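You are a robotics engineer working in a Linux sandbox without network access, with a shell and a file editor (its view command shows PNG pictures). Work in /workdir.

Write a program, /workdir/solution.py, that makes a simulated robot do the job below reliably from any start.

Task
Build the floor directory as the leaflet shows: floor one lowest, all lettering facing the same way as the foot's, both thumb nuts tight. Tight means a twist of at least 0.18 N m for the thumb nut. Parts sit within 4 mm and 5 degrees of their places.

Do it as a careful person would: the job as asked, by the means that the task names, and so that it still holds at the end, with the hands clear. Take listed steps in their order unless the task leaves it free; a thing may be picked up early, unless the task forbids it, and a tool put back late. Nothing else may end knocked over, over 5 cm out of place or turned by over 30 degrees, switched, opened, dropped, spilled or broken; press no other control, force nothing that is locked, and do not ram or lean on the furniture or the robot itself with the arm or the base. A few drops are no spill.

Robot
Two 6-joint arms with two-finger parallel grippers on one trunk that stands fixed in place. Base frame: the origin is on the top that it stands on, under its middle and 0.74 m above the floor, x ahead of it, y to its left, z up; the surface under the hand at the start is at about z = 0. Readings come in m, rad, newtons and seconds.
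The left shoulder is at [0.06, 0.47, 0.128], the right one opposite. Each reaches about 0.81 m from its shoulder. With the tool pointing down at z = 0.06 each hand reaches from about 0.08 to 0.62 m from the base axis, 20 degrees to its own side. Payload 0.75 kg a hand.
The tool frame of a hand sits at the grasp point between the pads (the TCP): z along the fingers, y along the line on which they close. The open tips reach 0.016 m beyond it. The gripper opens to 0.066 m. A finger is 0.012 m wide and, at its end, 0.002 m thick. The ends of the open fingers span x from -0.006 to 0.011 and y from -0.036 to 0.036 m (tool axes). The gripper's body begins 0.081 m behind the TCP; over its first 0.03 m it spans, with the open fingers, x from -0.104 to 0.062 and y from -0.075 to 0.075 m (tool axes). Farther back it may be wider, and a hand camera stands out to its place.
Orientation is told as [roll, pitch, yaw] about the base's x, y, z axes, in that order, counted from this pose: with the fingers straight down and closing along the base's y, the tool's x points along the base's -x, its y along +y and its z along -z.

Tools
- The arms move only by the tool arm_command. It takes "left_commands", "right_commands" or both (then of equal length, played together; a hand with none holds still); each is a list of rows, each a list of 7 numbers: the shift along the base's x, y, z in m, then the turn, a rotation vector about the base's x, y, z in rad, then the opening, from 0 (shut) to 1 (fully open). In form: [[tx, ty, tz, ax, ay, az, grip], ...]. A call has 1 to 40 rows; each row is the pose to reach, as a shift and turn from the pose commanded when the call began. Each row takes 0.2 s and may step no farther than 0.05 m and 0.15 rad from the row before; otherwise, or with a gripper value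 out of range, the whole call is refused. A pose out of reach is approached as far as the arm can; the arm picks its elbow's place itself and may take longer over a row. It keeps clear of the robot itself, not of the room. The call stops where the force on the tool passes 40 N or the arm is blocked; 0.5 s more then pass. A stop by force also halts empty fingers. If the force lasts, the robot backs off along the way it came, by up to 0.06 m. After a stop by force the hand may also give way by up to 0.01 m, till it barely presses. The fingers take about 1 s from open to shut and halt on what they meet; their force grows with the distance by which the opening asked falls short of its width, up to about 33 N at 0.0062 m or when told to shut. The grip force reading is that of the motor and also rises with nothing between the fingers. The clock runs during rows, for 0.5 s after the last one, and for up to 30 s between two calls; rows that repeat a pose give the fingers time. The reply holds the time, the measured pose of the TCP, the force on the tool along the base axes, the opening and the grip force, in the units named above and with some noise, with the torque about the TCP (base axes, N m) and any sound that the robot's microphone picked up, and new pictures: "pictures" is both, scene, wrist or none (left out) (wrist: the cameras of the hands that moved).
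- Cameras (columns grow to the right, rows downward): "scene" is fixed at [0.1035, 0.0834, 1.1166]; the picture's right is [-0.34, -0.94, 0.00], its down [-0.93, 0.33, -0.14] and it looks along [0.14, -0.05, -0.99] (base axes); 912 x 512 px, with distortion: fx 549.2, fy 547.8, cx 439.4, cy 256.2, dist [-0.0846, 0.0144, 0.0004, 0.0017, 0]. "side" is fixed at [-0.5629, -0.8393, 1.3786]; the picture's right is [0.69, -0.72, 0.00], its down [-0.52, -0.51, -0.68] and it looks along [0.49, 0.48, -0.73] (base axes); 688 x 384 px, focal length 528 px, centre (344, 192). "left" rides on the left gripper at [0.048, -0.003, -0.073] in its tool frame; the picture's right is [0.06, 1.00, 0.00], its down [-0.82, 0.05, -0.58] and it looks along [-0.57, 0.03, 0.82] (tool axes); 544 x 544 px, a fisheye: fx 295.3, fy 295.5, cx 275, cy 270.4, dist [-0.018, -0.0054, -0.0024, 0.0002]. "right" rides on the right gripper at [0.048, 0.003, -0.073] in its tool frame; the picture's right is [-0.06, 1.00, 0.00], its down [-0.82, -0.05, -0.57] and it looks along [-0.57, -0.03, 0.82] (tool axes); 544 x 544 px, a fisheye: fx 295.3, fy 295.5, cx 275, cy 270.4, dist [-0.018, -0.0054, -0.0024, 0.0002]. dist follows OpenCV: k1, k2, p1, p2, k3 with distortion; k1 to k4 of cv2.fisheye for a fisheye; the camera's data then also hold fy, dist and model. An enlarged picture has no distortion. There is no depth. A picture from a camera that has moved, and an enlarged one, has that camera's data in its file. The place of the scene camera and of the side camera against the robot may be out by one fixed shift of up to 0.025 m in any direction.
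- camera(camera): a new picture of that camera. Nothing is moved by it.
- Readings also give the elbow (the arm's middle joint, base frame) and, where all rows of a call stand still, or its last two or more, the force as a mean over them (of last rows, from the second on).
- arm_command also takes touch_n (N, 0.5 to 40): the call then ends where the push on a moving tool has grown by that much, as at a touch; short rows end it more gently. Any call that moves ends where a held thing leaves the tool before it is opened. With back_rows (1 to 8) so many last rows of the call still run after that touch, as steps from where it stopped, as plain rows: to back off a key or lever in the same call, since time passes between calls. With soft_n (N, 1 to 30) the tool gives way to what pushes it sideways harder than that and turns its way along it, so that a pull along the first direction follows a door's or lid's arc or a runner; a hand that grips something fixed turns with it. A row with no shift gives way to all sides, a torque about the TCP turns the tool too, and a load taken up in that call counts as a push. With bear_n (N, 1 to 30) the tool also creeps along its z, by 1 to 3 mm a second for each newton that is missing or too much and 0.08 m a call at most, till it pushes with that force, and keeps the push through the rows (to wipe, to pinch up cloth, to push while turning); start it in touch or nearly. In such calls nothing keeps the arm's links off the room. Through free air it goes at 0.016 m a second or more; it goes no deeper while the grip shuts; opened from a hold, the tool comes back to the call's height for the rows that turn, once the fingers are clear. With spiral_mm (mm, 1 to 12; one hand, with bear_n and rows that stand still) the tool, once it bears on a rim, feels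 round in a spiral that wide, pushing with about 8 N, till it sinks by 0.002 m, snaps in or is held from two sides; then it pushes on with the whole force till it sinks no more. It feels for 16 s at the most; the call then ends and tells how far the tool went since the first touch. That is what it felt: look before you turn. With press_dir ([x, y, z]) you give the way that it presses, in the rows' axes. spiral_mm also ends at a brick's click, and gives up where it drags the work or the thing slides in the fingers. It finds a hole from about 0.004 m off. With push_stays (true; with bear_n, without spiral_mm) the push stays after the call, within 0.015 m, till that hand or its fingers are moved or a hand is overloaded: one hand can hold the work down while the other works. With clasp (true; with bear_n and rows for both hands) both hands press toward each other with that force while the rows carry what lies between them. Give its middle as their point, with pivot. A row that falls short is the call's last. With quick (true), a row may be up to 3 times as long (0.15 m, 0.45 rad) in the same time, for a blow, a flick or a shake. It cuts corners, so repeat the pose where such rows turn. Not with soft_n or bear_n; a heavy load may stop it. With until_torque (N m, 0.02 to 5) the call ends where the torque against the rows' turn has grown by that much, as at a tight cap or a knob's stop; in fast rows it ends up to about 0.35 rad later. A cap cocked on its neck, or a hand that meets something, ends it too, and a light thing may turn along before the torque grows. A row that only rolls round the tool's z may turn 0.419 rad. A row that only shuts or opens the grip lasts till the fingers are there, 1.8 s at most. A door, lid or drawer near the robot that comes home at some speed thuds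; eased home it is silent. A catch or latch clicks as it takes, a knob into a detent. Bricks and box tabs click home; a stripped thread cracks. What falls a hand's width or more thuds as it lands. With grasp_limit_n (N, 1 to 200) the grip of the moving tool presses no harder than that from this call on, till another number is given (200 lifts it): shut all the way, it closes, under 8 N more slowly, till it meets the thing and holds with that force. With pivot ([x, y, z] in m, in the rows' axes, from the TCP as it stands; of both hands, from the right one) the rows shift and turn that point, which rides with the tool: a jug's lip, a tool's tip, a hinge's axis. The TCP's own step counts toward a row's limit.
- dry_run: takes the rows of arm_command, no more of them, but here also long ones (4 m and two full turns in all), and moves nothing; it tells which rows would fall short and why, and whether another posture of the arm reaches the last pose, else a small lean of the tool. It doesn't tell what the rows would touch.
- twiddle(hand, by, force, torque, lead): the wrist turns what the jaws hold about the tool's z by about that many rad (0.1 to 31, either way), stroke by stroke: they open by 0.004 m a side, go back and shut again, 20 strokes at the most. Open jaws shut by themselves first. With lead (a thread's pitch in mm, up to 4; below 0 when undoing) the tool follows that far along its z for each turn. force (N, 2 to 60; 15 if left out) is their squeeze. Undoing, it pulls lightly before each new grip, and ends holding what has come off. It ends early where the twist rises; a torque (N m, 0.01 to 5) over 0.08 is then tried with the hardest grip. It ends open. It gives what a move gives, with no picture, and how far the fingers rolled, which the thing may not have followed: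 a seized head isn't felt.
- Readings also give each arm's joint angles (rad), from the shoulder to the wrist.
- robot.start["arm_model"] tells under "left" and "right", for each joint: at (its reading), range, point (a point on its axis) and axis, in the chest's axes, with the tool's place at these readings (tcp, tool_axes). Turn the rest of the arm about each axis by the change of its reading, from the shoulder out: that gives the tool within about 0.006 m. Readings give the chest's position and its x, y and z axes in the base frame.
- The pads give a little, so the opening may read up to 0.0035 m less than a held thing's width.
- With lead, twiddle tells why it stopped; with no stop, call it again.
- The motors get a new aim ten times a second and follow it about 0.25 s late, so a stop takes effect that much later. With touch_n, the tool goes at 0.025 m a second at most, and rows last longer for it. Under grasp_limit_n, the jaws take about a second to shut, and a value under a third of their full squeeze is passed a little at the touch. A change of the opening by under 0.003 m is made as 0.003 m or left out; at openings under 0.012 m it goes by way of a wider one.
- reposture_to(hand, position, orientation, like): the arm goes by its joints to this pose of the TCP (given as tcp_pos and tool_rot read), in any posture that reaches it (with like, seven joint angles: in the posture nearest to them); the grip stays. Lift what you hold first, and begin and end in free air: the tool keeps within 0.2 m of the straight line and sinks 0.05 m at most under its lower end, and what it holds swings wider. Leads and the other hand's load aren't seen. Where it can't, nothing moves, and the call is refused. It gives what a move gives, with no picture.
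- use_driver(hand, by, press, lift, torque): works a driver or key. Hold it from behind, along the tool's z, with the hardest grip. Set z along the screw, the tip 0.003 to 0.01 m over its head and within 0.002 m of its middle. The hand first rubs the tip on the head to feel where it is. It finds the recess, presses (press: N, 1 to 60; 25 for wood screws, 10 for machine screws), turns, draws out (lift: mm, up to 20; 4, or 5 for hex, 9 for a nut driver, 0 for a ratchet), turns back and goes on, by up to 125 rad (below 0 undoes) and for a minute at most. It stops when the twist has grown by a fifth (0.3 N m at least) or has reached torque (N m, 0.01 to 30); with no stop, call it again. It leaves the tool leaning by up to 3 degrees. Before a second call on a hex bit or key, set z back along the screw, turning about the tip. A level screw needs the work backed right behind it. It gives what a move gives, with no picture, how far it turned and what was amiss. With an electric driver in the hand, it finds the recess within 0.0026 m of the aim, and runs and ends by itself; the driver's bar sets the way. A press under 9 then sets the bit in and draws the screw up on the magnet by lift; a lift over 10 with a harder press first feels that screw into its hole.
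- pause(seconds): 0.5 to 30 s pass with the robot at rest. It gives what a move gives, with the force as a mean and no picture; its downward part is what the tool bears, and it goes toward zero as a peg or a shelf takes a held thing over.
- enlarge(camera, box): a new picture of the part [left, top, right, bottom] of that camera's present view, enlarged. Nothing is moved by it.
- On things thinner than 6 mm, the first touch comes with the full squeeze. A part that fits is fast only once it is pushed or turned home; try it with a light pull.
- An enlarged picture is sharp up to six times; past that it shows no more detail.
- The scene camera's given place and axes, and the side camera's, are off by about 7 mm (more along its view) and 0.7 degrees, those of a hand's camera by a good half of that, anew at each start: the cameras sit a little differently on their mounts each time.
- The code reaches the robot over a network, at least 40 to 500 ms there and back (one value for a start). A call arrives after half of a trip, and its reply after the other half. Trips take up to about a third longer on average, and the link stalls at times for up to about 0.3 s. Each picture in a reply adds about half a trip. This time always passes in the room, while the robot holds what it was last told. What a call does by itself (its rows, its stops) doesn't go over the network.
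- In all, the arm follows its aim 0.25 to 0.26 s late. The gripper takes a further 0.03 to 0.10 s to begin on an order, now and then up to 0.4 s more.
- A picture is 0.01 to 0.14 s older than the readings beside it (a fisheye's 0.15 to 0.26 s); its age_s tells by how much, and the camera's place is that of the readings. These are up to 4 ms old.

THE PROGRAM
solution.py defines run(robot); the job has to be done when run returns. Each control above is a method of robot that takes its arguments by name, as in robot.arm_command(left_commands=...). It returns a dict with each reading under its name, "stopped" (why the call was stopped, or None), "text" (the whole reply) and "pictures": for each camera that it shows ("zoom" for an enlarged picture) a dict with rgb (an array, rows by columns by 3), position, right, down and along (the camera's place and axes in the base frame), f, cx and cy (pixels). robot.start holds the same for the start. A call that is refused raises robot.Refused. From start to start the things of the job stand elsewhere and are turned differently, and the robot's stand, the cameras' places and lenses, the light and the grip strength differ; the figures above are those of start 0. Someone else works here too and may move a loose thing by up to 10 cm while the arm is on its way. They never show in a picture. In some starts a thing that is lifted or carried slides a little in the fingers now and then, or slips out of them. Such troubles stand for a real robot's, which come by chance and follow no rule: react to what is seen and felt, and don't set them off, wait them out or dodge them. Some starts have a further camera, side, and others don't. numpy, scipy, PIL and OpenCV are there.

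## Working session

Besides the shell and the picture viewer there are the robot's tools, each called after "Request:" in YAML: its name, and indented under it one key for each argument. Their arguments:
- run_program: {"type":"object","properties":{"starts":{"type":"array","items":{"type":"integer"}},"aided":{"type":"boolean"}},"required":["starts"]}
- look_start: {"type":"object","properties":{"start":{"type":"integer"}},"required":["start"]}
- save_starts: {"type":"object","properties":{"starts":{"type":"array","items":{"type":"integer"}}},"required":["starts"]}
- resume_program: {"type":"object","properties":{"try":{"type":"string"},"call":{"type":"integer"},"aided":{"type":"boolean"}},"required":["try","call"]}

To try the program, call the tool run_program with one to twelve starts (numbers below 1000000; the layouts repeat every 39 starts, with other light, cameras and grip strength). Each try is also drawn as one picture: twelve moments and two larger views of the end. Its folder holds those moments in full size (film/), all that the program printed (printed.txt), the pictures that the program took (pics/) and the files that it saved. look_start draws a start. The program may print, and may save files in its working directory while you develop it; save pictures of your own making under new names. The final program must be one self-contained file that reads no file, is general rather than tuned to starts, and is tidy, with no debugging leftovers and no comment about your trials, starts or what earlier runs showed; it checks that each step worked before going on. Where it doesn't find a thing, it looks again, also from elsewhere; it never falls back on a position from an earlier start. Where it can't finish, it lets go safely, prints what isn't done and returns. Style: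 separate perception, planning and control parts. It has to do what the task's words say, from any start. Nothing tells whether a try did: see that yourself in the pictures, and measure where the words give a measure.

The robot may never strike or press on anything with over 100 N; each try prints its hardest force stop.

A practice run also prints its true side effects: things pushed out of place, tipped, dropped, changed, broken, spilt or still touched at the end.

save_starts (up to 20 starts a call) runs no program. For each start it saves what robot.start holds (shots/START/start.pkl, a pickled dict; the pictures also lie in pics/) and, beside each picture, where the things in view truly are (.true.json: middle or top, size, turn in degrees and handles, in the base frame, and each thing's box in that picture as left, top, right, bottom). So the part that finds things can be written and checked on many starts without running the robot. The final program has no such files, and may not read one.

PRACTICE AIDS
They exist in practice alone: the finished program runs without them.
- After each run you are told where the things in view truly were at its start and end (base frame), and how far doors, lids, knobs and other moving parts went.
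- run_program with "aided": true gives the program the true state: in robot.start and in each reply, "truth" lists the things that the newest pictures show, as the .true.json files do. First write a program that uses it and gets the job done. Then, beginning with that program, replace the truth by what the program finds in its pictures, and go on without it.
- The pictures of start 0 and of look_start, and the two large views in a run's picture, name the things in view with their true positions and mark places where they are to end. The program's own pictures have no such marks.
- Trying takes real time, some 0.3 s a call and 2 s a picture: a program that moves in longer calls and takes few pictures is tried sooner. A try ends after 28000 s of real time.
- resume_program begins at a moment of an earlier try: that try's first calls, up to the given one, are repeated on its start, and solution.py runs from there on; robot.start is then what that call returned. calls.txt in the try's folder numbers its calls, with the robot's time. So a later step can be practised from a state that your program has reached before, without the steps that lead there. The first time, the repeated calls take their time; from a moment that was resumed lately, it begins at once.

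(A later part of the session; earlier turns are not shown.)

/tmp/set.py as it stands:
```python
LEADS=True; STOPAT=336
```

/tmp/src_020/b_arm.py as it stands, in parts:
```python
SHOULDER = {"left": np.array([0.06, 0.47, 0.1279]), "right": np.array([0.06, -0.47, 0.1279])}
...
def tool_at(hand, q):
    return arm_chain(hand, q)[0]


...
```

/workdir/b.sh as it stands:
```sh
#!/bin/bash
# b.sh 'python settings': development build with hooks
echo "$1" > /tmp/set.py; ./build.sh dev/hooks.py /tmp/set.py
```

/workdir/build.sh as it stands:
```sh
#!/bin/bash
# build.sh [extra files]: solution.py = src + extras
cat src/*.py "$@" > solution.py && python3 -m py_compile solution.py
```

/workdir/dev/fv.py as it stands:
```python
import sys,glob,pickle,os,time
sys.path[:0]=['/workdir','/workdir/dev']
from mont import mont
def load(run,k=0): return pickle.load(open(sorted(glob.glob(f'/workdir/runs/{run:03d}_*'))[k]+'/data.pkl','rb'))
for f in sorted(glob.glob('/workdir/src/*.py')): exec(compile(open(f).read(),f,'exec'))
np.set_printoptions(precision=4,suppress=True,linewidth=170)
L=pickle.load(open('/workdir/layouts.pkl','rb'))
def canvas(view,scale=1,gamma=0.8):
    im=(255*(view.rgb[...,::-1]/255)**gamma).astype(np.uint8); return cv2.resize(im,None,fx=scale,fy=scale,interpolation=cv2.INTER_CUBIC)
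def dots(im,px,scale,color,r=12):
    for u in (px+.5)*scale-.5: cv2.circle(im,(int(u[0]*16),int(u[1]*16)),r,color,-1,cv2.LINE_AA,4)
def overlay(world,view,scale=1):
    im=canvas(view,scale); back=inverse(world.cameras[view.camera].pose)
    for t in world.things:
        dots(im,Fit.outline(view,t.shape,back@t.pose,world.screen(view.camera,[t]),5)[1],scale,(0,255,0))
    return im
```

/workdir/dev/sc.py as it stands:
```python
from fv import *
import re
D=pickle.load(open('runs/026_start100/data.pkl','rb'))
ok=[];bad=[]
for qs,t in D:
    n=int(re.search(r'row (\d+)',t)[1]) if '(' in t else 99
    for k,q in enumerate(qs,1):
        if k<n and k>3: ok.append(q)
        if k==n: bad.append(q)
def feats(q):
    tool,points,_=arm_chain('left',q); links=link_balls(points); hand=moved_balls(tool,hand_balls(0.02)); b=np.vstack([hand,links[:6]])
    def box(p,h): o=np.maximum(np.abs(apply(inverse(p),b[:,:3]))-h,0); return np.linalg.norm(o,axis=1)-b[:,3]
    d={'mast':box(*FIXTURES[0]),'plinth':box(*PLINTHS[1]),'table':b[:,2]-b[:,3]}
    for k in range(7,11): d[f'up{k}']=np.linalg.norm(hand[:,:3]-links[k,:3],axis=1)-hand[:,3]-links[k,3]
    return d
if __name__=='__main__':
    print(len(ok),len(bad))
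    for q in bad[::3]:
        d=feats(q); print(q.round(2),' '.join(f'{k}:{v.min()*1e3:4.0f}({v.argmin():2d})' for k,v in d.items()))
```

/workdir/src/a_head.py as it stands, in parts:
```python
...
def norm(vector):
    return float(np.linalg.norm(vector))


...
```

```bash
cd /workdir; cat > dev/sc2.py <<'E'
from sc import *
from scipy.optimize import minimize
Q=np.array(ok+bad); y=np.r_[np.zeros(len(ok)),np.ones(len(bad))]
m=Q[:,2]>1.9; Q=Q[m]
T=np.array([tool_at('left',q) for q in Q]); y=y[m]; 
S=SHOULDER['left']
w=np.where(y>0,6,1)
def margin(p):
    B=np.array([[p[0],p[1],p[2],p[3]],[p[0],-p[1],p[2],p[3]],[p[4],p[5],p[6],p[7]],[p[4],-p[5],p[6],p[7]],[0,0,p[8],p[9]]])*.1; P=np.einsum('nij,kj->nki',T[:,:3,:3],B[:,:3])+T[:,None,:3,3]
    c=p[10:]*.1
    o=np.maximum(np.abs(P-(S[0]+c[0],S[1],0))-np.abs(c[1:4]),0)
    d=np.linalg.norm(o,axis=-1)-B[:,3]
    d2=np.linalg.norm(P-(S[0],S[1],c[4]),axis=-1)-B[:,3]-c[5]
    return np.minimum(d,d2).min(1)
R=np.random.default_rng(0); res=[]
for k in range(14):
    p0=np.r_[0,.35,-.1,.8,-.1,.3,-1,1.2,-1.6,1.2,0,.4,.4,.3,1,.2]+R.normal(size=16)*.2
    f=lambda p:(w*np.logaddexp(0,(2*y-1)*margin(p)/.003)).sum()
    r=minimize(f,p0,method='L-BFGS-B'); res.append(r)
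for best in sorted(res,key=lambda r:r.fun)[:4]:
  d=margin(best.x); print(round(best.fun),best.x.round(2).tolist(),'bad',np.percentile(d[y>0],[10,50,90,97,100]).round(3),'ok',np.percentile(d[y==0],[0,1,5,10]).round(3))
best=min(res,key=lambda r:r.fun); d=margin(best.x)
for i in np.argsort(-d*y)[:8]: print(d[i].round(3),Q[i].round(2),T[i][:3,3].round(3),' '.join(f'{k}:{v.min()*1e3:4.0f}({v.argmin():2d})' for k,v in feats(Q[i]).items()))
E
python3 dev/sc2.py
```

```text
803 [0.02, 0.35, -0.06, 0.88, -0.11, -0.05, -1.06, 1.48, -1.69, 0.99, -0.18, 0.59, 0.32, 0.48, 1.3, -0.24] bad [-0.019 -0.009  0.001  0.004  0.025] ok [-0.024 -0.011 -0.002  0.004]
803 [0.02, 0.35, -0.06, 0.88, -0.11, -0.05, -1.06, 1.48, -1.64, 1.09, -0.18, 0.59, 0.32, 0.48, 1.3, -0.24] bad [-0.019 -0.009  0.001  0.004  0.025] ok [-0.024 -0.011 -0.002  0.004]
803 [0.02, 0.35, -0.06, 0.88, -0.11, 0.05, -1.06, 1.48, -1.46, 1.15, -0.16, 0.57, 0.32, 0.48, 1.3, -0.24] bad [-0.019 -0.009  0.001  0.004  0.025] ok [-0.024 -0.011 -0.002  0.004]
803 [0.02, 0.35, -0.06, 0.88, -0.11, 0.05, -1.06, 1.48, -1.73, 1.08, -0.23, 0.64, 0.32, 0.48, 1.3, -0.24] bad [-0.019 -0.009  0.001  0.004  0.025] ok [-0.024 -0.011 -0.002  0.004]
0.025 [ 0.03 -0.69  2.63  0.69  1.92 -2.14] [0.075 0.59  0.178] mast: 370(28) plinth:  86(21) table: 161( 5) up7:  89(14) up8:  38(14) up9:  14(14) up10:  21(21)
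0.012 [ 0.05 -0.14  2.7  -1.23  1.12 -1.29] [0.249 0.31  0.077] mast: 314( 0) plinth:  28(20) table:  45(19) up7: 145(17) up8: 110(17) up9:  90(17) up10:  44(20)
0.011 [ 0.19 -0.33  2.72 -0.97  0.85 -2.02] [0.272 0.384 0.057] mast: 370(28) plinth:  16(19) table:  39( 5) up7: 143(17) up8: 106(17) up9:  66(20) up10:   8(20)
0.008 [ 0.15 -0.27  2.42 -0.05  1.41 -0.85] [0.208 0.481 0.086] mast: 375(28) plinth:  57( 0) table:  68( 5) up7: 159(14) up8: 115(14) up9:  86(14) up10:  63( 3)
0.007 [ 0.83 -0.46  2.55  0.38  1.42 -1.95] [0.084 0.605 0.1  ] mast: 338(28) plinth:  43( 1) table:  80( 5) up7: 142(14) up8:  89(14) up9:  47(14) up10:  30(14)
0.006 [-1.14 -0.38  2.78 -0.66  0.74  1.78] [0.055 0.281 0.029] mast: 181(20) plinth:  35(10) table:  12( 0) up7: 141(17) up8:  99(17) up9:  72(17) up10:  34(10)
0.004 [ 0.47 -0.3   2.68  0.05  0.66  1.37] [0.233 0.564 0.017] mast: 370(28) plinth:  34(10) table:  -1( 5) up7: 146(17) up8: 112(17) up9:  94(17) up10:  46(10)
0.003 [ 1.82 -0.3   2.55 -0.34  1.71 -1.31] [0.109 0.546 0.116] mast: 369(28) plinth:  19( 5) table:  99( 5) up7: 105(14) up8:  55(14) up9:  27(14) up10:   4( 3)
```

```bash
cd /workdir; awk '$1>=168 && $1<=215' runs/022_start105/log.txt | cut -c1-230 | grep -v "  fit"; echo;  awk '$1>=165 && $1<=188' runs/022_start101/log.txt | cut -c1-230 | grep -v "  fit"
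```

```text
 171  288.2  held pad[-8.2  0.  11.3] z[-0.34, 0.0, -0.94] x[0.9, 0.0, -0.3] gap 4.8
 173  291.1 BROUGHT ('right', -1)
 173  291.1 CHECKPOINT brought real 558
 175  294.5  travel right [318.6 -65.8 280.4] err [-1.2  0.7 -0.1]
 176  300.1  travel left [235.5  24.7 271.8] err [ 0.3 -1.   1.4]
 178  300.1  measured [  2.2   3.5 262.3] [36.6 -0.4  0.1] sd [2.  0.6 0.6 8.7 5.1 3.6] pad[-8.6 -0.5 10.7] z[-0.35, -0.06, -0.94] x[0.9, -0.0, -0.3]
 178  300.1   ink orange - 150 11 - - - 4 13 4 - - -
 180  304.2  hover True [ 0.3 -0.1 -1.3  0.3 -0.5 -0.9] F [2.1 3.7 3.7]
 182  304.2  measured [ -0.1   1.7 246. ] [33.  -0.2 -0.1] sd [0.8 0.5 0.5 6.5 3.7 3.1] pad[-8.4 -0.6 10.9] z[-0.35, -0.06, -0.94] x[0.9, -0.0, -0.3]
 182  304.2   worst second post [-1.5  0.   0.1]
 182  304.2   worst first post [-2.3  0.2 -0.1]
 183  309.2  travel left [331.3  48.1 307.1] err [-0.4 -0.8 -0.5]
 185  309.2   CATCHUP orange True
 185  309.2  measured [  1.5   0.6 244.9] [29.2 -1.   0.1] sd [ 1.6  0.6  1.1 11.2 11.5  6.8] pad[-9.1 -0.4 10.3] z[-0.36, 0.0, -0.93] x[0.9, -0.0, -0.4]
 186  311.9  hover True [ 0.4  0.   0.2  0.4 -0.1  0. ] F [ 6.1 12.1  3.5]
 187  313.4  slide [-0.7 -0.2  1.5] [ 0.3  0.4 -0.1] F [3.7 7.2 4.2]
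 188  314.9  slide [0.7 0.7 1.3] [ 0.2 -0.1  0.2] F [ 5.1 12.6  4.5]
 189  319.2  slide [-1.1  0.9  5. ] [ 0.4  0.8 -0.2] F [ -5.8 -10.1  -4.2]
 190  324.9  slide [0.3 0.7 0.8] [ 0.5  0.1 -0.3] F [-6.3 -6.7 -2.7]
 192  324.9  measured [  1.4  -0.7 210. ] [ 1.6 -4.  -1.2] sd [ 1.9  0.5  1.2  8.3 14.4  2.9] pad[-9.2  0.8  7.4] z[-0.42, -0.02, -0.91] x[0.9, 0.0, -0.4]
 192  324.9  off [ 1.7  1.6 -2.2  1.2 -2.9 12.3]
 192  324.9 WITHDRAW
 193  328.0  slide [1.4 1.7 2.2] [ 0.5 -0.  -0.4] F [ -8.6 -11.7  -9.2]
 196  331.1  measured [ -1.1   5.8 257.8] [35.4  4.5  1.9] sd [1.5 0.5 0.7 8.6 6.5 3.2] pad[-7.8 -0.6 10.3] z[-0.35, -0.06, -0.94] x[0.9, -0.0, -0.3]
 196  331.1   ink orange - - - - - - - - - - - -
 199  336.8  hover True [-0.7  0.3 -0.1 -0.7 -0.2 -0.2] F [-3.7 -9.  -5.4]
 201  336.8  measured [ -0.2   2.1 246.8] [33.1 -0.  -0.3] sd [1.  0.5 0.6 6.1 4.6 2.8] pad[-8.6 -0.6 10.6] z[-0.34, -0.06, -0.94] x[0.9, -0.0, -0.3]
 201  336.8   worst second post [-0.9  0.3  0.6]
 201  336.8   worst first post [-2.2  0.1 -0. ]
 202  339.8  travel left [332.  128.2 277.8] err [-1.2 -1.5  1.2]
 204  339.8  measured [ -0.1   2.4 247. ] [33.2  0.  -0.3] sd [0.9 0.5 0.5 5.2 4.2 2.6] pad[-8.8 -0.6 10.7] z[-0.34, -0.06, -0.94] x[0.9, -0.0, -0.3]
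 208  346.9  hover False [-0.  -0.4 -2.3 -0.   0.3 -1.6] F [ 2.7  3.  -1.5]
 209  348.2  slide [-0.2 -0.3  0. ] [ 0.  -0.   0.2] F [4.1 8.6 3.5]
 210  349.7  slide [ 0.5  0.8 -0.3] [ 0.1 -0.1 -0. ] F [ 6.3 12.2  2.9]
 211  353.8  slide [-0.3  1.2  0.3] [ 0.5 -0.   0.1] F [-7.8 -9.4 -6.6]
 212  359.5  slide [0.  1.1 0.3] [ 0.2 -0.  -0. ] F [-9.  -9.9 -6.1]
 214  359.5  measured [  1.3  -0.2 208.2] [ 0.3 -6.  -0.5] sd [ 1.7  0.5  1.1 14.1 15.   3.1] pad[-9.3  0.2  9.1] z[-0.44, -0.06, -0.9] x[0.9, -0.0, -0.4]
 214  359.5  off [ 1.9  0.8 -7.6  0.8 -1.2 14. ]
 214  359.5 WITHDRAW
 215  362.6  slide [ 1.8  1.2 -0.1] [ 0.4 -0.  -0.3] F [-10.3 -11.8 -10. ]

 166  326.6  measured [ -1.1   1.9 256.4] [32.7 -0.1 -0.1] sd [0.8 0.6 0.6 7.5 4.9 3.3] pad[ 9.  -0.  12.6] z[0.34, -0.0, -0.94] x[-0.9, -0.0, -0.3]
 166  326.6   ink orange 94 87 27 - - - - 16 7 - - -
 169  333.2  hover True [ 0.5 -0.3  0.6  0.5 -0.2  0.2] F [-1.3  4.3 -5.2]
 171  333.2  measured [  0.    2.3 245.6] [33.  -0.1 -0. ] sd [0.6 0.5 0.5 6.  3.6 2.9] pad[ 8.8 -0.  13.5] z[0.33, -0.0, -0.94] x[-0.9, -0.0, -0.3]
 171  333.2   worst second post [-2.3 -0.1 -0. ]
 171  333.2   worst first post [-1.8  0.   0.1]
 172  340.2  travel right [ 331.1 -169.6  278.9] err [0.9 0.1 0.4]
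 174  340.2  measured [  0.    3.  246.4] [33.1 -0.2  0.1] sd [0.6 0.4 0.5 4.9 3.3 2.5] pad[ 8.8 -0.  13.9] z[0.33, -0.0, -0.94] x[-0.9, -0.0, -0.3]
 176  345.5  hover True [ 0.6  0.4 -0.   0.6  0.   0.4] F [ 2.9 -4.8  2.1]
 177  347.2  slide [-0.1  0.4  0.3] [ 0.1 -0.   0.2] F [ 3.5 -8.4  4.3]
 178  348.9  slide [1.6 1.3 1.2] [ 0.3 -0.   0.1] F [  6.3 -12.1   3.4]
 179  353.3  slide [-0.7  1.5  2. ] [ 0.5 -0.1 -0.2] F [-3.5  7.9 -1. ]
 180  359.3  slide [-0.3  0.5 -2. ] [0.1 0.5 0.3] F [-9.9 12.9 -8.9]
 182  359.3  measured [ -1.8   0.6 202.9] [ 0.3  1.9 -0. ] sd [ 1.5  0.4  1.1  8.4 12.6  2.5] pad[ 8.7 -0.1 13.6] z[0.36, -0.0, -0.93] x[-0.9, -0.0, -0.4]
 182  359.3  off [-1.7  0.6  1.3 -1.9  0.6 -5.6]
 183  364.6  slide [-0.4  1.2 -0.4] [-0.1  0.3  0.1] F [ 2.9 -3.9  6.3]
 184  366.1  slide [0.8 1.7 3.6] [ 0.2 -0.2  0.1] F [ 3.7 -4.3 12.2]
 185  367.7  slide [2.  2.1 7. ] [ 0.3 -0.6  0.3] F [ 4.2 -4.2 14.5]
 187  367.7   CATCHUP foot True
 187  367.7  measured [-0.8 -6.9 64. ] [1.4 1.2 2.1] sd [ 2.2  1.5  1.2  9.  13.2 12.1] pad[ 8.7 -0.3 13.4] z[0.38, -0.01, -0.92] x[-0.9, -0.0, -0.4]
 187  367.7  off [ -0.7 -10.8   4.2  -0.9  -3.1  -0.2]
 187  367.7 WITHDRAW
 188  374.7  slide [-0.3  0.7 -2.2] [-0.3  0.5  0. ] F [-10.   14.7 -11.3]
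```

```bash
cd /workdir; python3 - <<'E'
import re,numpy as np
np.set_printoptions(precision=1,suppress=True,linewidth=200)
# every slat attempt: start, name, hand, variant, hover miss, slides, outcome
for s in range(100,112):
    L=open(f'runs/022_start{s}/log.txt').read().split('\n'); step=''; cur=[]
    for i,l in enumerate(L):
        t=l[12:]
        if t.startswith('STEP'): step=t.split()[1]
        if step not in 'red orange yellow green blue purple grey'.split(): continue
        if t.startswith('BROUGHT'): br=t[8:]; held=''
        if t.startswith(' measured') : meas=t
        if t.startswith(' hover'): hov=t.split('F ')[0].replace(' hover ',''); cur=[]; pad=re.search(r'pad\[(.*?)\] z\[(.*?)\]',meas); pad=pad and (pad[1].split()[0],pad[2])
        if t.startswith(' slide'): cur.append(t)
        if t.startswith(' off') and len(cur)==4:
            bad='WITHDRAW' in L[i+1]
            print(s,l[:4],step[:3],br,pad,hov,'z',[re.findall(r'-?[\d.]+',c)[2] for c in cur],t,'BAD' if bad else '')
E
```

```text
100  224 ora ('right', -1) ('-9.', '-0.36, -0.0, -0.93') True [-0.4 -0.5  0.  -0.4  0.3  0.5]  z ['0.4', '-0.8', '1.3', '1.2']  off [-3.5 -0.4  3.2 -3.5  1.4  0.3] 
100  301 yel ('right', -1) ('-9.2', '-0.34, -0.0, -0.94') True [ 0.1  0.5 -0.5  0.1 -0.2 -0.5]  z ['-0.2', '1.2', '2.6', '1.6']  off [ 0.9  0.3 -3.4  0.5  0.1  9.1] BAD
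100  318 yel ('right', -1) ('-9.5', '-0.34, 0.0, -0.94') True [-0.1 -0.6 -1.4 -0.1 -0.1 -0.2]  z ['-1.2', '0.9', '1.', '0.3']  off [-2.1 -0.2 -1.4 -2.2 -0.3  4. ] 
101  182 ora ('left', -1) ('8.8', '0.33, -0.0, -0.94') True [ 0.6  0.4 -0.   0.6  0.   0.4]  z ['0.3', '1.2', '2.', '-2.']  off [-1.7  0.6  1.3 -1.9  0.6 -5.6] 
101  206 ora ('left', -1) ('8.7', '0.36, -0.0, -0.93') True [-0.7 -0.4 -0.8 -0.7 -0.3 -0.9]  z ['-0.7', '-0.1', '1.6', '-2.1']  off [-1.6  0.2  1.3 -1.7  1.1 -4.5] 
101  253 ora ('left', -1) ('8.8', '0.43, -0.0, -0.9') True [ 0.1 -0.  -1.3  0.1  0.6 -1.9]  z ['-0.7', '1.', '2.', '-1.3']  off [-0.6  0.9 -1.  -0.6  0.7 -4.5] 
101  333 gre ('left', -1) ('0.5', '0.21, -0.01, -0.98') True [ 0.5  0.3  0.2  0.5 -0.1  1.2]  z ['0.5', '-0.1', '1.2', '-1.1']  off [-1.6  1.7  6.3 -2.1  0.4 -7.7] BAD
101  350 gre ('left', -1) ('0.2', '0.21, -0.01, -0.98') True [-0.1 -0.5  0.1 -0.1 -0.3 -0.3]  z ['0.9', '0.', '1.', '-0.7']  off [-1.   1.3 -0.9 -1.   0.9 -2.1] 
101  387 blu ('left', -1) ('9.4', '0.34, -0.01, -0.94') True [-0.5  0.6  0.3 -0.5  0.1  0.4]  z ['0.7', '-0.3', '1.', '-1.7']  off [-2.6  1.3  6.  -3.   0.8 -8. ] BAD
101  407 blu ('left', -1) ('9.', '0.34, -0.0, -0.94') False [-0.5  0.8  1.2 -0.5  0.5  1.5]  z ['-0.4', '-0.6', '0.9', '-1.7']  off [-0.4  0.8 -1.6 -0.4  1.  -2.9] 
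101  487 gre ('left', -1) ('-0.1', '0.34, -0.0, -0.94') True [-0.2 -0.2 -0.7 -0.2  0.1 -1.4]  z ['0.3', '0.6', '1.6', '-0.9']  off [-0.5  1.   4.3 -0.8 -0.6 -7.1] BAD
101  509 gre ('left', -1) ('-0.6', '0.34, -0.01, -0.94') True [ 0.7 -0.1 -1.5  0.7 -0.4 -1.5]  z ['0.5', '0.4', '2.', '0.9']  off [0.1 0.6 0.7 0.1 0.3 0.1] 
102  226 ora ('left', -1) ('7.9', '0.34, -0.03, -0.94') False [ 0.4 -0.3  0.2  0.4 -0.9  0.8]  z ['0.1', '0.2', '1.', '-2.5']  off [ 0.5  0.5  5.7  0.  -0.6 -8. ] BAD
102  323 gre ('left', -1) ('8.7', '0.34, -0.03, -0.94') True [ 0.  -0.  -0.1  0.  -0.3 -0.7]  z ['1.5', '0.5', '0.9', '-3.3']  off [ 0.5  1.  -3.2  0.5 -0.3 -4.6] 
102  360 blu ('left', -1) ('8.5', '0.34, -0.03, -0.94') False [ 0.2 -0.3 -0.8  0.1  1.2 -1.1]  z ['-1.3', '-0.1', '0.8', '-1.8']  off [ 0.4  0.5 -2.2  0.4 -0.6 -2.3] 
103  146 red ('right', -1) ('9.5', '-0.2, -0.03, -0.98') True [ 0.   0.3  0.9  0.  -0.6 -0.7]  z ['0.7', '-1.2', '0.1', '-1.']  off [ 0.6  1.2 -5.1  0.4  0.4  4. ] 
103  217 ora ('right', -1) ('-9.9', '-0.34, -0.03, -0.94') True [0.4 0.7 1.  0.4 0.6 1.1]  z ['1.2', '-0.8', '-0.1', '-2.1']  off [ 0.6  0.6 -8.  -0.1 -0.8  9.2] BAD
103  240 ora ('right', -1) ('-9.7', '-0.34, -0.03, -0.94') False [-0.3 -1.5 -1.4 -0.3 -1.3 -1.3]  z ['0.6', '1.2', '0.3', '-1.3']  off [ 0.8  0.4 -2.7  0.6 -0.5  6.7] 
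103  309 yel ('right', -1) ('-9.2', '-0.31, -0.03, -0.95') True [ 0.4 -0.5 -1.3  0.4  0.2 -0.7]  z ['0.5', '0.4', '0.6', '-1.8']  off [ 0.5 -0.3 -3.6  0.4 -0.5  2.8] 
103  331 yel ('right', -1) ('-9.9', '-0.35, 0.01, -0.94') True [-0.4  0.3  0.8 -0.4  0.3  0.5]  z ['-0.8', '-1.4', '0.5', '-0.8']  off [-0.1  0.  -1.1 -0.1  1.9 -0.3] 
103  382 gre ('right', -1) ('-7.8', '-0.33, -0.03, -0.94') True [-0.3 -0.1  0.4 -0.3 -0.5  0.5]  z ['0.9', '1.3', '-0.2', '-1.5']  off [ 0.8  0.5 -1.2  0.8 -0.4  1. ] 
103  432 blu ('right', -1) ('-7.4', '-0.33, -0.04, -0.94') True [-0.6  0.2 -1.8 -0.6  0.3 -1.7]  z ['0.4', '0.2', '-0.1', '-1.5']  off [ 1.3  0.1 -4.9  1.1  0.1  3.8] 
103  472 pur ('left', -1) ('-50.3', '0.35, -0.01, -0.94') True [ 0.3 -0.3 -0.4  0.3 -0.6  0.5]  z ['0.3', '-0.9', '0.2', '-0.8']  off [ 1.3  0.5 -2.1  1.3  0.6  1.8] 
104  175 red ('left', -1) ('-9.1', '0.19, -0.02, -0.98') False [-0.8 -0.6  1.6 -0.8 -0.9  1.8]  z ['-1.8', '-0.3', '0.9', '-2.9']  off [ 1.7 -0.2 -3.   1.7  0.1 -4.6] 
104  213 ora ('left', -1) ('7.2', '0.33, -0.02, -0.94') True [ 0.2 -0.6  0.4  0.2  0.5  1.1]  z ['-0.1', '0.9', '1.', '-1.3']  off [-0.3 -0.   4.3 -0.4  0.4 -3.9] 
104  316 gre ('left', -1) ('6.2', '0.34, -0.02, -0.94') True [ 0.3  0.2  0.1  0.3 -0.3  0.4]  z ['-0.7', '0.1', '0.8', '-1.8']  off [ 0.3  1.1  2.3  0.1  0.1 -6.2] 
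104  350 blu ('left', -1) ('6.1', '0.34, -0.02, -0.94') True [-0.2  0.   0.2 -0.2 -0.4 -0.2]  z ['0.6', '0.6', '0.8', '-1.']  off [-0.2 -1.2 -0.2 -0.2 -0.4 -2.3] 
104  387 pur ('left', -1) ('-1.5', '0.35, -0.02, -0.94') False [ 0.6 -1.8 -3.4  0.6 -2.8 -4.3]  z ['0.7', '0.1', '1.5', '-0.3']  off [ 1.9 -0.8  0.6  1.9 -0.9 -1.8] 
105  192 ora ('right', -1) ('-9.1', '-0.36, 0.0, -0.93') True [ 0.4  0.   0.2  0.4 -0.1  0. ]  z ['1.5', '1.3', '5.', '0.8']  off [ 1.7  1.6 -2.2  1.2 -2.9 12.3] BAD
105  214 ora ('right', -1) ('-8.8', '-0.34, -0.06, -0.94') False [-0.  -0.4 -2.3 -0.   0.3 -1.6]  z ['0.', '-0.3', '0.3', '0.3']  off [ 1.9  0.8 -7.6  0.8 -1.2 14. ] BAD
105  252 ora ('right', -1) ('-7.2', '-0.36, -0.01, -0.93') True [-0.1 -0.6 -0.7 -0.1 -0.5 -0.7]  z ['-0.3', '-0.4', '-0.6', '-1.8']  off [  3.    0.6 -13.6   1.1   0.3  14.9] BAD
105  346 ora ('right', -1) ('-9.7', '-0.36, -0.05, -0.93') True [-0.3 -0.1 -1.2 -0.3  0.2 -0.7]  z ['1.', '1.1', '1.6', '-0.3']  off [ 0.4 -0.6  0.4  0.3 -0.3  2.4] 
105  395 yel ('right', -1) ('-7.6', '-0.34, -0.06, -0.94') True [ 0.6 -0.3 -1.9  0.6  0.1  0.1]  z ['0.3', '0.1', '2.7', '1.9']  off [-2.3  0.2  6.9 -2.3 -0.1  1.9] 
105  442 gre ('right', -1) ('-7.5', '-0.34, -0.06, -0.94') True [0.5 0.  0.6 0.5 0.1 0.9]  z ['-0.2', '-1.6', '0.2', '-1.2']  off [ 1.3  1.  -2.8  1.2  0.9  3.2] 
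105  488 gre ('right', -1) ('-7.8', '-0.45, -0.07, -0.89') True [-0.2  0.6  0.2 -0.2 -0.2  0.6]  z ['1.', '0.6', '-0.3', '-1.7']  off [-5.7 -1.2 -2.5 -5.7  2.2  1.7] BAD
105  528 gre ('right', -1) ('-5.9', '-0.55, -0.02, -0.83') True [-0.2 -0.3 -0.6 -0.2 -0.2 -0.6]  z ['1.1', '0.5', '-0.1', '-2.6']  off [-2.3 -1.1 -2.5 -2.3 -1.5 -1.3] 
105  576 blu ('right', -1) ('16.9', '0.04, 0.04, -1.0') True [-0.3  0.4 -1.9 -0.3  0.3 -1. ]  z ['-0.7', '0.3', '1.5', '0.6']  off [-1.7 -0.3  2.1 -1.7 -1.   0.6] 
106  197 ora ('right', -1) ('-8.7', '-0.31, -0.01, -0.95') False [-0.9 -0.1  1.5 -0.9 -0.1  0.5]  z ['-0.5', '0.6', '2.5', '1.6']  off [ 0.2 -0.8  0.8  0.1  0.8  5.8] 
106  224 ora ('right', -1) ('-7.9', '-0.35, -0.01, -0.94') True [ 0.  -0.6 -0.8  0.  -0.4 -1. ]  z ['0.2', '-0.6', '0.7', '-0.2']  off [-0.1  0.3 -0.9 -0.1  0.1  3.3] 
107  180 red ('right', -1) ('9.2', '-0.23, -0.03, -0.97') True [ 0.4 -0.1  0.5  0.4  0.2  0.3]  z ['0.1', '-0.6', '0.4', '-1.1']  off [ 1.4  0.1 -4.4  1.2 -0.4  3.5] 
107  219 ora ('left', -1) ('8.8', '0.35, -0.01, -0.94') True [-0.2  0.1 -0.8 -0.2 -0.5 -1.7]  z ['-0.9', '-0.3', '1.', '-1.8']  off [ 0.6  0.2  2.9  0.4 -0.1 -6.5] 
107  296 gre ('left', -1) ('10.1', '0.34, -0.01, -0.94') True [-0.3  0.3  0.4 -0.3  0.7  0.1]  z ['0.7', '0.8', '1.5', '-0.9']  off [ 0.8  0.2  5.4  0.5 -0.3 -7.1] BAD
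107  316 gre ('left', -1) ('9.5', '0.34, 0.0, -0.94') True [-0.4 -0.5  1.3 -0.4 -0.2  0.9]  z ['-0.2', '-0.1', '1.1', '-1.6']  off [ 2.6  1.9 -1.9  2.6  0.8 -3. ] 
107  349 blu ('left', -1) ('8.7', '0.34, -0.03, -0.94') True [ 0.1 -0.6 -0.4  0.1  0.2 -0.6]  z ['-0.6', '1.', '0.9', '-1.7']  off [ 3.5 -0.  -1.1  3.5 -0.2 -3.2] 
107  383 pur ('left', -1) ('0.7', '0.34, -0.02, -0.94') True [ 0.2  0.1 -0.3  0.2  0.6  0.4]  z ['0.1', '0.7', '1.3', '-2.3']  off [ 3.3 -0.5 -1.8  3.3 -0.7 -3.9] 
107  417 gre ('left', -1) ('-0.7', '0.34, -0.02, -0.94') True [ 0.  -0.4  0.1  0.  -0.  -0.1]  z ['0.7', '0.4', '1.4', '-2.2']  off [ 1.2 -0.2 -1.9  1.2 -0.6 -4. ] 
108  144 red ('right', -1) ('9.', '-0.19, -0.03, -0.98') True [-0.4  0.2  0.  -0.4 -0.3 -0.5]  z ['0.2', '0.3', '3.2', '2.4']  off [ 1.  -1.3  3.9  0.9  0.8  9.4] BAD
108  164 red ('right', -1) ('8.8', '-0.19, -0.02, -0.98') True [-0.4  0.3  1.7 -0.4 -0.   1. ]  z ['0.9', '0.9', '0.4', '-0.3']  off [ 0.4  1.5 -1.2  0.3  0.2  1.1] 
108  243 ora ('right', -1) ('-8.4', '-0.35, -0.03, -0.94') True [-0.1  0.3  0.4 -0.1 -0.7  0.8]  z ['-0.9', '-0.7', '0.2', '-0.7']  off [ 1.4  0.1 -2.1  1.2 -0.8  5.3] 
108  311 yel ('right', -1) ('-8.4', '-0.34, -0.04, -0.94') True [-0.5  0.2  1.6 -0.5  0.3  0.9]  z ['-0.5', '0.7', '-0.3', '-2.2']  off [-1.2 -0.2 -2.5 -1.2 -0.4  1.4] 
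109  147 red ('right', -1) ('8.2', '-0.2, -0.0, -0.98') False [ 1.   1.  -4.7  1.   0.5 -2.3]  z ['-1.7', '1.3', '0.3', '-0.7']  off [-0.8 -0.5  0.5 -0.9 -0.5 -1.1] 
109  196 ora ('right', -1) ('-8.7', '-0.34, -0.0, -0.94') False [-0.4 -0.5 -1.8 -0.4 -0.5 -2.4]  z ['1.1', '1.1', '0.8', '0.4']  off [ 0.1 -0.1 -0.4  0.  -0.7  5.9] 
109  246 yel ('right', -1) ('-9.7', '-0.35, -0.0, -0.94') True [-0.3  0.7 -0.4 -0.3  0.3 -0.2]  z ['1.', '-1.', '0.8', '0.2']  off [ 2.1 -0.6 -1.   2.  -0.9  5.3] 
109  296 gre ('right', -1) ('-9.3', '-0.34, -0.0, -0.94') False [-0.3 -0.3  2.3 -0.3 -0.2  0.9]  z ['1.2', '-1.1', '3.', '1.9']  off [ 0.5  0.2  0.6  0.5 -0.7  4.7] 
109  346 blu ('right', -1) ('8.3', '-0.0, -0.0, -1.0') True [ 0.7 -0.3  1.7  0.7  0.2  1.4]  z ['0.9', '-1.2', '-0.1', '0.5']  off [-2.8  0.9  3.2 -2.8  0.3 -1.1] 
109  389 pur ('left', -1) ('-54.5', '0.35, -0.02, -0.94') False [-0.1 -0.3  4.3 -0.1 -1.7  5.8]  z ['-1.6', '-0.5', '5.3', '6.1']  off [ 1.4 -0.1  2.8  1.  -6.5 15.4] BAD
110  176 ora ('left', -1) ('9.3', '0.33, -0.02, -0.95') True [-0.1 -0.6 -0.7 -0.1  0.2 -0.2]  z ['-0.6', '-0.1', '0.8', '-0.8']  off [ 0.9 -0.4  1.8  0.9 -0.6 -2.3] 
110  268 yel ('left', -1) ('9.1', '0.35, -0.01, -0.94') True [ 0.2  0.1 -0.5  0.2  0.8 -0.1]  z ['-0.5', '-0.', '1.2', '-0.2']  off [ 0.6 -0.3  2.5  0.6 -0.1 -2. ] 
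110  308 gre ('left', -1) ('0.4', '0.21, -0.01, -0.98') True [-0.4 -0.3 -0.1 -0.4  0.1  0.6]  z ['-0.8', '-0.3', '1.', '-2.1']  off [ 1.3  0.3 -0.3  1.3 -0.4 -3.5] 
110  334 gre ('left', -1) ('-1.2', '0.25, 0.0, -0.97') True [-0.2 -0.2 -1.  -0.2  0.5 -1.6]  z ['0.1', '1.3', '1.7', '-1.']  off [-0.1 -0.2  2.5 -0.2  0.1 -4.5] 
110  401 blu ('left', -1) ('8.3', '0.34, -0.02, -0.94') False [-0.9 -1.  -0.4 -0.9 -0.2 -1.5]  z ['-0.2', '-0.3', '1.1', '0.2']  off [ 1.1 -0.2  1.8  1.1  0.2 -0.8] 
110  437 pur ('left', -1) ('8.2', '0.35, -0.02, -0.94') True [-0.2 -0.4 -0.1 -0.2 -0.2 -0.3]  z ['0.4', '0.7', '0.8', '-0.1']  off [ 0.1 -0.5  4.6 -0.1  0.  -4.9] 
110  475 gre ('left', -1) ('-7.9', '0.23, -0.01, -0.97') True [-0.6 -0.   0.2 -0.6  0.2  0.9]  z ['-0.3', '-0.1', '1.3', '-0.9']  off [ 2.2 -0.2 -2.6  2.1 -0.2  1.5] 
```

```bash
cd /workdir; cat > dev/sc2.py <<'E'
from sc import *
from scipy.optimize import minimize
Q=np.array(ok+bad); y=np.r_[np.zeros(len(ok)),np.ones(len(bad))]
m=Q[:,2]>1.9; Q=Q[m]
T=np.array([tool_at('left',q) for q in Q]); y=y[m]; 
S=SHOULDER['left']
w=np.where(y>0,6,1)
def margin(p):
    B=np.array([[0,p[0],p[1],p[2]],[0,-p[0],p[1],p[2]],[p[3],0,p[4],p[5]]])*.1; P=np.einsum('nij,kj->nki',T[:,:3,:3],B[:,:3])+T[:,None,:3,3]
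    c=p[6:]*.1
    d=np.linalg.norm(P-(S[0]+c[0],S[1],c[1]),axis=-1)-B[:,3]
    d2=np.linalg.norm(P-(S[0],S[1],.128),axis=-1)-B[:,3]-c[2]
    return np.minimum(d,d2).min(1)
R=np.random.default_rng(0); res=[]
for k in range(8):
    p0=np.r_[.35,-.1,1.3,-.1,-1,2,0,.3,-.5]+R.normal(size=9)*.1
    f=lambda p:(w*np.logaddexp(0,(2*y-1)*margin(p)/.003)).sum()
    r=minimize(f,p0,method='L-BFGS-B'); res.append(r)
for best in sorted(res,key=lambda r:r.fun)[:3]:
  d=margin(best.x); print(round(best.fun),best.x.round(2).tolist(),'bad',np.percentile(d[y>0],[10,50,90,97,100]).round(3),'ok',np.percentile(d[y==0],[0,1,5,10]).round(3))
E
python3 dev/sc2.py; ./b.sh 'PEEK=True; SNAP=True; UNTIL="orange"; STOPAT=260'
```

```text
922 [0.33, -0.06, 1.3, -0.11, -1.12, 1.94, 0.13, 0.29, -0.63] bad [-0.02  -0.01   0.002  0.006  0.025] ok [-0.025 -0.013 -0.003  0.003]
923 [0.33, -0.08, 1.31, -0.11, -1.13, 1.95, 0.13, 0.28, -0.63] bad [-0.021 -0.01   0.002  0.006  0.026] ok [-0.026 -0.013 -0.003  0.003]
923 [0.33, -0.08, 1.31, -0.11, -1.13, 1.95, 0.13, 0.28, -0.63] bad [-0.021 -0.01   0.002  0.006  0.026] ok [-0.026 -0.013 -0.003  0.003]
```

Request:
resume_program:
  try: "runs/022_start105"
  call: 173

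```text
start 105: the program ran to its end; ended at 403 s after 87 calls; force stops 0; side effects: sign slat2 is still touched; picture: runs/027_start105/film.png
truly, at the start (base frame, m): grooved post middle [0.274, -0.307, 0.123], turned 168.0 degrees; grooved post middle [0.26, -0.376, 0.123], turned -102.0 degrees; top rail middle [0.408, -0.373, 0.01], turned -100.0 degrees; floor slat middle [0.396, 0.232, 0.019], turned -99.0 degrees; floor slat middle [0.308, 0.246, 0.019], turned -99.0 degrees; floor slat middle [0.456, 0.222, 0.019], turned -99.0 degrees; floor slat middle [0.337, 0.241, 0.019], turned -99.0 degrees; floor slat middle [0.278, 0.251, 0.019], turned -99.0 degrees; floor slat middle [0.426, 0.227, 0.019], turned -99.0 degrees; floor slat middle [0.367, 0.236, 0.019], turned -99.0 degrees; welcome plate middle [0.485, 0.218, 0.029], turned -99.0 degrees; thumb nut middle [0.177, -0.129, 0.009], turned -55.0 degrees; thumb nut middle [0.1, -0.159, 0.009], turned -171.0 degrees; sign foot middle [0.33, -0.07, 0.018], turned -90.0 degrees; slat holder middle [0.382, 0.234, 0.007], turned -99.0 degrees; post holder middle [0.267, -0.341, 0.015], turned -102.0 degrees
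truly, at the end (base frame, m): grooved post middle [0.33, -0.178, 0.125], turned 90.0 degrees; grooved post middle [0.33, 0.038, 0.125], turned -90.0 degrees; top rail middle [0.408, -0.373, 0.01], turned -100.0 degrees; floor slat middle [0.33, -0.069, 0.049], turned -90.0 degrees; floor slat middle [0.329, -0.078, 0.269], turned -88.0 degrees; floor slat middle [0.454, 0.223, 0.019], turned -99.0 degrees; floor slat middle [0.335, 0.241, 0.019], turned -99.0 degrees; floor slat middle [0.276, 0.25, 0.019], turned -99.0 degrees; floor slat middle [0.424, 0.228, 0.019], turned -99.0 degrees; floor slat middle [0.365, 0.237, 0.019], turned -99.0 degrees; welcome plate middle [0.484, 0.219, 0.029], turned -99.0 degrees; thumb nut middle [0.177, -0.129, 0.009], turned -55.0 degrees; thumb nut middle [0.1, -0.159, 0.009], turned -171.0 degrees; sign foot middle [0.33, -0.07, 0.018], turned -90.0 degrees; post holder middle [0.267, -0.341, 0.015], turned -102.0 degrees; leaflet middle [0.659, -0.029, 0.133], turned -88.0 degrees
retry orange; retry orange; FAILED RuntimeError('STOPAT')
done ['red'] 260 403
```

```bash
cd /workdir; grep -v "  fit\|joints allow" runs/027_start105/log.txt | cut -c1-200 | head -70; ls runs/027_start105/pics | grep png | head -40 | tr '\n' ' '
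```

```text
 173  291.1 RESUMED /workdir/runs/022_start105/ck_0173_291.1.pkl 291.1
 173  291.1 STEP orange
 173  291.1 BROUGHT ('right', -1)
 173  291.1 CHECKPOINT brought real 261
 175  296.3  travel right [318.4 -64.2 280.5] err [-1.  -0.9 -0.2]
 176  302.1  travel left [234.9  24.2 271.7] err [ 0.8 -0.5  1.5]
 178  302.1  measured [  0.3   3.3 262. ] [36.3 -0.2 -0.2] sd [2.2 0.6 0.6 8.7 5.1 3.6] pad[-8.3 -0.5 10.8] z[-0.34, -0.06, -0.94] x[0.9, -0.0, -0.3]
 178  302.1   ink orange - 153 11 - - - 4 15 5 - - -
 182  309.0  hover True [-0.4  0.4  0.8 -0.4  0.8  0.5] F [-5.2 -9.5 -6.6]
 184  309.0  measured [ -0.7   2.7 247.9] [33.2  0.1 -0. ] sd [0.8 0.5 0.5 6.5 3.7 3.1] pad[-7.9 -0.6 10.9] z[-0.35, -0.06, -0.94] x[0.9, -0.0, -0.3]
 184  309.0   worst second post [-1.5  0.   0.1]
 184  309.0   worst first post [-2.3  0.2 -0.1]
 185  314.1  travel left [331.6 127.9 275.9] err [-0.7 -1.3  3. ]
 187  314.1   CATCHUP orange True
 187  314.1  measured [  0.2   0.5 250.3] [30.  -1.3 -0.4] sd [ 2.4  0.5  2.8  9.  26.9  4. ] pad[-9.4 -0.3  8.5] z[-0.37, -0.01, -0.93] x[0.9, -0.0, -0.4]
 191  321.3  hover True [-0.3 -0.5 -0.2 -0.3  0.1 -0.3] F [-5.4 -9.7 -6.1]
 192  322.8  slide [0.8 0.6 1.6] [ 0.1 -0.2 -0.2] F [-1.2  1.3  5.9]
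 193  322.8    PEEK [  0.3   4.3 216.9] [32.6  0.9  0.6] inhand [-0.6 -1.3 -0.1]
 195  325.1  slide [0.5 1.2 2. ] [ 0.2 -0.2 -0.1] F [-0.5  1.5  7.1]
 196  325.1    PEEK [ -0.8   4.1 215.8] [32.8  0.5  0.8] inhand [-0.5 -0.9 -0.3]
 198  327.4  slide [1.5 0.6 1.8] [ 0.3 -0.1 -0.1] F [ 6.1 11.4  5.1]
 199  327.4    PEEK [  1.3   0.8 215.5] [31.9  0.2  0.3] inhand [-1.5 -0.7 -0. ]
 201  329.6  slide [0.8 0.4 2.8] [0.3 0.2 0.2] F [1.6 2.  3.8]
 202  329.6    PEEK [ -0.2   4.4 215. ] [31.9  0.4  1.9] inhand [-1.6 -0.1 -0.2]
 204  334.9  slide [-0.3  1.6  2.6] [0.6 0.1 0.5] F [-6.4 -9.5 -3.8]
 205  334.9    PEEK [ -1.6   4.1 213.4] [19.6  0.   1.8] inhand [-0.9  0.2 -0.1]
 207  341.7  slide [-0.2  0.5 -0.3] [ 0.3 -0.1  0.2] F [ -9.1 -10.4  -6.9]
 208  341.7    PEEK [ -0.2   0.4 205.5] [ 1.  -0.4  0. ] inhand [ 0.7  0.3 -0.1]
 211  341.7  measured [  0.1  -0.3 213. ] [ 2.7 -6.  -0.7] sd [ 2.6  0.5  1.  14.5  9.   3.1] pad[-9.2  0.9  1.9] z[-0.46, -0.05, -0.88] x[0.9, -0.0, -0.5]
 211  341.7  off [ 0.7  1.1 -3.  -0.5 -1.8 18.9]
 211  341.7 WITHDRAW
 212  345.6  slide [ 1.6  2.6 -1.2] [ 0.4 -0.1 -0.4] F [ -9.9 -11.   -9.6]
 213  345.6    PEEK [  1.2   0.6 259.2] [ 0.8 -5.5 -1.4] inhand [-2.  -0.7  1.3]
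 217  349.5  measured [ -3.3   7.2 254. ] [30.4  4.6  2.2] sd [3.1 0.5 0.9 7.8 8.4 2.9] pad[-5.1  0.4  9.8] z[-0.38, -0.01, -0.92] x[0.9, -0.0, -0.4]
 217  349.5   ink orange - - - - - - - - - - - -
 221  356.8  hover False [ 0.5 -0.4 -2.6  0.5 -0.2 -1.2] F [-0.7  1.1 -2.1]
 223  356.8  measured [  1.9   1.8 245.4] [32.7 -0.1  0.2] sd [2.1 0.5 0.7 5.5 5.9 2.6] pad[-5.4  0.3 10.2] z[-0.38, -0.01, -0.93] x[0.9, -0.0, -0.4]
 223  356.8   worst second post [-0.1  2.1  0.3]
 223  356.8   worst first post [-0.2  2.2  0.3]
 224  361.4  travel left [203.4  56.8 329.5] err [-2.   1.3 -0.4]
 226  361.4  measured [  4.    2.1 246.2] [32.8  0.2  0.2] sd [0.7 0.4 0.6 4.9 4.6 2.4] pad[-7.6  0.3 10.3] z[-0.38, -0.01, -0.93] x[0.9, -0.0, -0.4]
 228  365.5  hover True [-0.1 -0.1 -1.2 -0.1 -0.2 -0.8] F [-2.3 -3.9 -0.8]
 229  367.1  slide [-0.6 -0.2  1.7] [-0.2 -0.1  0.1] F [0.1 1.7 5.2]
 230  367.1    PEEK [ -1.7   2.6 220.1] [32.6 -1.3 -0.9] inhand [-0.   1.4  0.7]
 232  369.1  slide [-0.2 -0.2  1.6] [-0.2 -0.1  0.1] F [1.5 3.6 5.7]
 233  369.1    PEEK [  0.2   2.  217.7] [33.   0.1  0.3] inhand [ 0.2 -0.2 -0.2]
 235  371.4  slide [0.1 2.1 1.3] [ 0.3 -0.1 -0.1] F [ 6.9 11.9  2.6]
 236  371.4    PEEK [  0.4  -1.  217.8] [33.2  0.2  0.3] inhand [-0.2 -0.3 -0.1]
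 238  376.5  slide [-0.1  0.9  1.5] [0.6 0.2 0.2] F [-6.3 -9.9 -6.3]
 239  376.5    PEEK [ -2.2  -1.8 215.2] [20.8 -0.6 -0.4] inhand [0.5 0.9 0.2]
 241  383.0  slide [-0.6  0.9  0.2] [ 0.3  0.1 -0.2] F [-8.9 -9.9 -7.4]
 242  383.0    PEEK [ -0.2   1.1 204.9] [ 1.1  0.1 -0.2] inhand [ 0.7  0.1 -0.3]
 245  383.0   CATCHUP orange True
 245  383.0  measured [ -2.6   1.1 205.3] [ 2.3 -0.4 -1. ] sd [ 2.4  0.6  0.7 20.4 10.4 13.8] pad[-5.7  0.3 11. ] z[-0.39, -0.04, -0.92] x[0.9, -0.0, -0.4]
 245  383.0  off [-2.5  2.9 -0.4 -2.6 -0.8  1.1]
 246  388.3  slide [-1.1 -0.5  1.2] [ 0.1  0.1 -0.1] F [1.1 3.2 4.8]
 247  388.3    PEEK [-1.1 -0.5 67.6] [-0.5  0.  -0. ] inhand [-0.6  0.   0.2]
 249  390.6  slide [-1.6  0.   1.5] [ 0.2 -0.  -0. ] F [-0.2  1.6  5.7]
 250  390.6    PEEK [-1.5 -0.1 62.6] [ 0.1  0.  -0.3] inhand [ 0.1 -0.1  0.3]
 252  392.6  slide [-1.7  0.3  1.7] [ 0.2 -0.  -0.1] F [0.  1.4 6.4]
 253  392.6    PEEK [-1.3 -0.4 61. ] [-1.3  0.   0.2] inhand [-1.5 -0.   0.3]
 256  392.6  measured [-5.5 -1.3 65.1] [-1.1 -2.7 -0.6] sd [2.4 0.5 0.8 8.5 8.3 4. ] pad[-1.1  0.9  6.4] z[-0.43, -0.02, -0.9] x[0.9, 0.0, -0.4]
 256  392.6  off [-5.4 -0.3 -1.8 -5.6 -2.4  8.1]
 256  392.6 WITHDRAW
 257  399.3  slide [ 0.5  3.4 -0.3] [ 0.3 -0.  -0.3] F [ -9.4 -11.1  -8.7]
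 258  399.3    PEEK [ -1.8   1.5 258.6] [-0.6 -0.6 -0.3] inhand [-0.  -2.1 -0.6]
 260  403.3 Traceback (most recent call last):
  File "solution.py", line 2817, in run
    try: JOB.work()
         ~~~~~~~~^^
207_scene.png 210_right.png 211_left.png 217_right.png 218_left.png 220_right.png 221_zoom.png 227_zoom.png 228_zoom.png 230_zoom.png 232_zoom.png 234_zoom.png 235_zoom.png 237_zoom.png 238_zoom.png 240_zoom.png 241_zoom.png 243_zoom.png 244_zoom.png 246_right.png 247_zoom.png 249_zoom.png 250_zoom.png 252_right.png 253_zoom.png 258_right.png 259_zoom.png 262_right.png 263_zoom.png 267_zoom.png 268_zoom.png 270_zoom.png 271_zoom.png 273_zoom.png 274_zoom.png 276_zoom.png 277_zoom.png 280_zoom.png 281_zoom.png 282_right.png 
```

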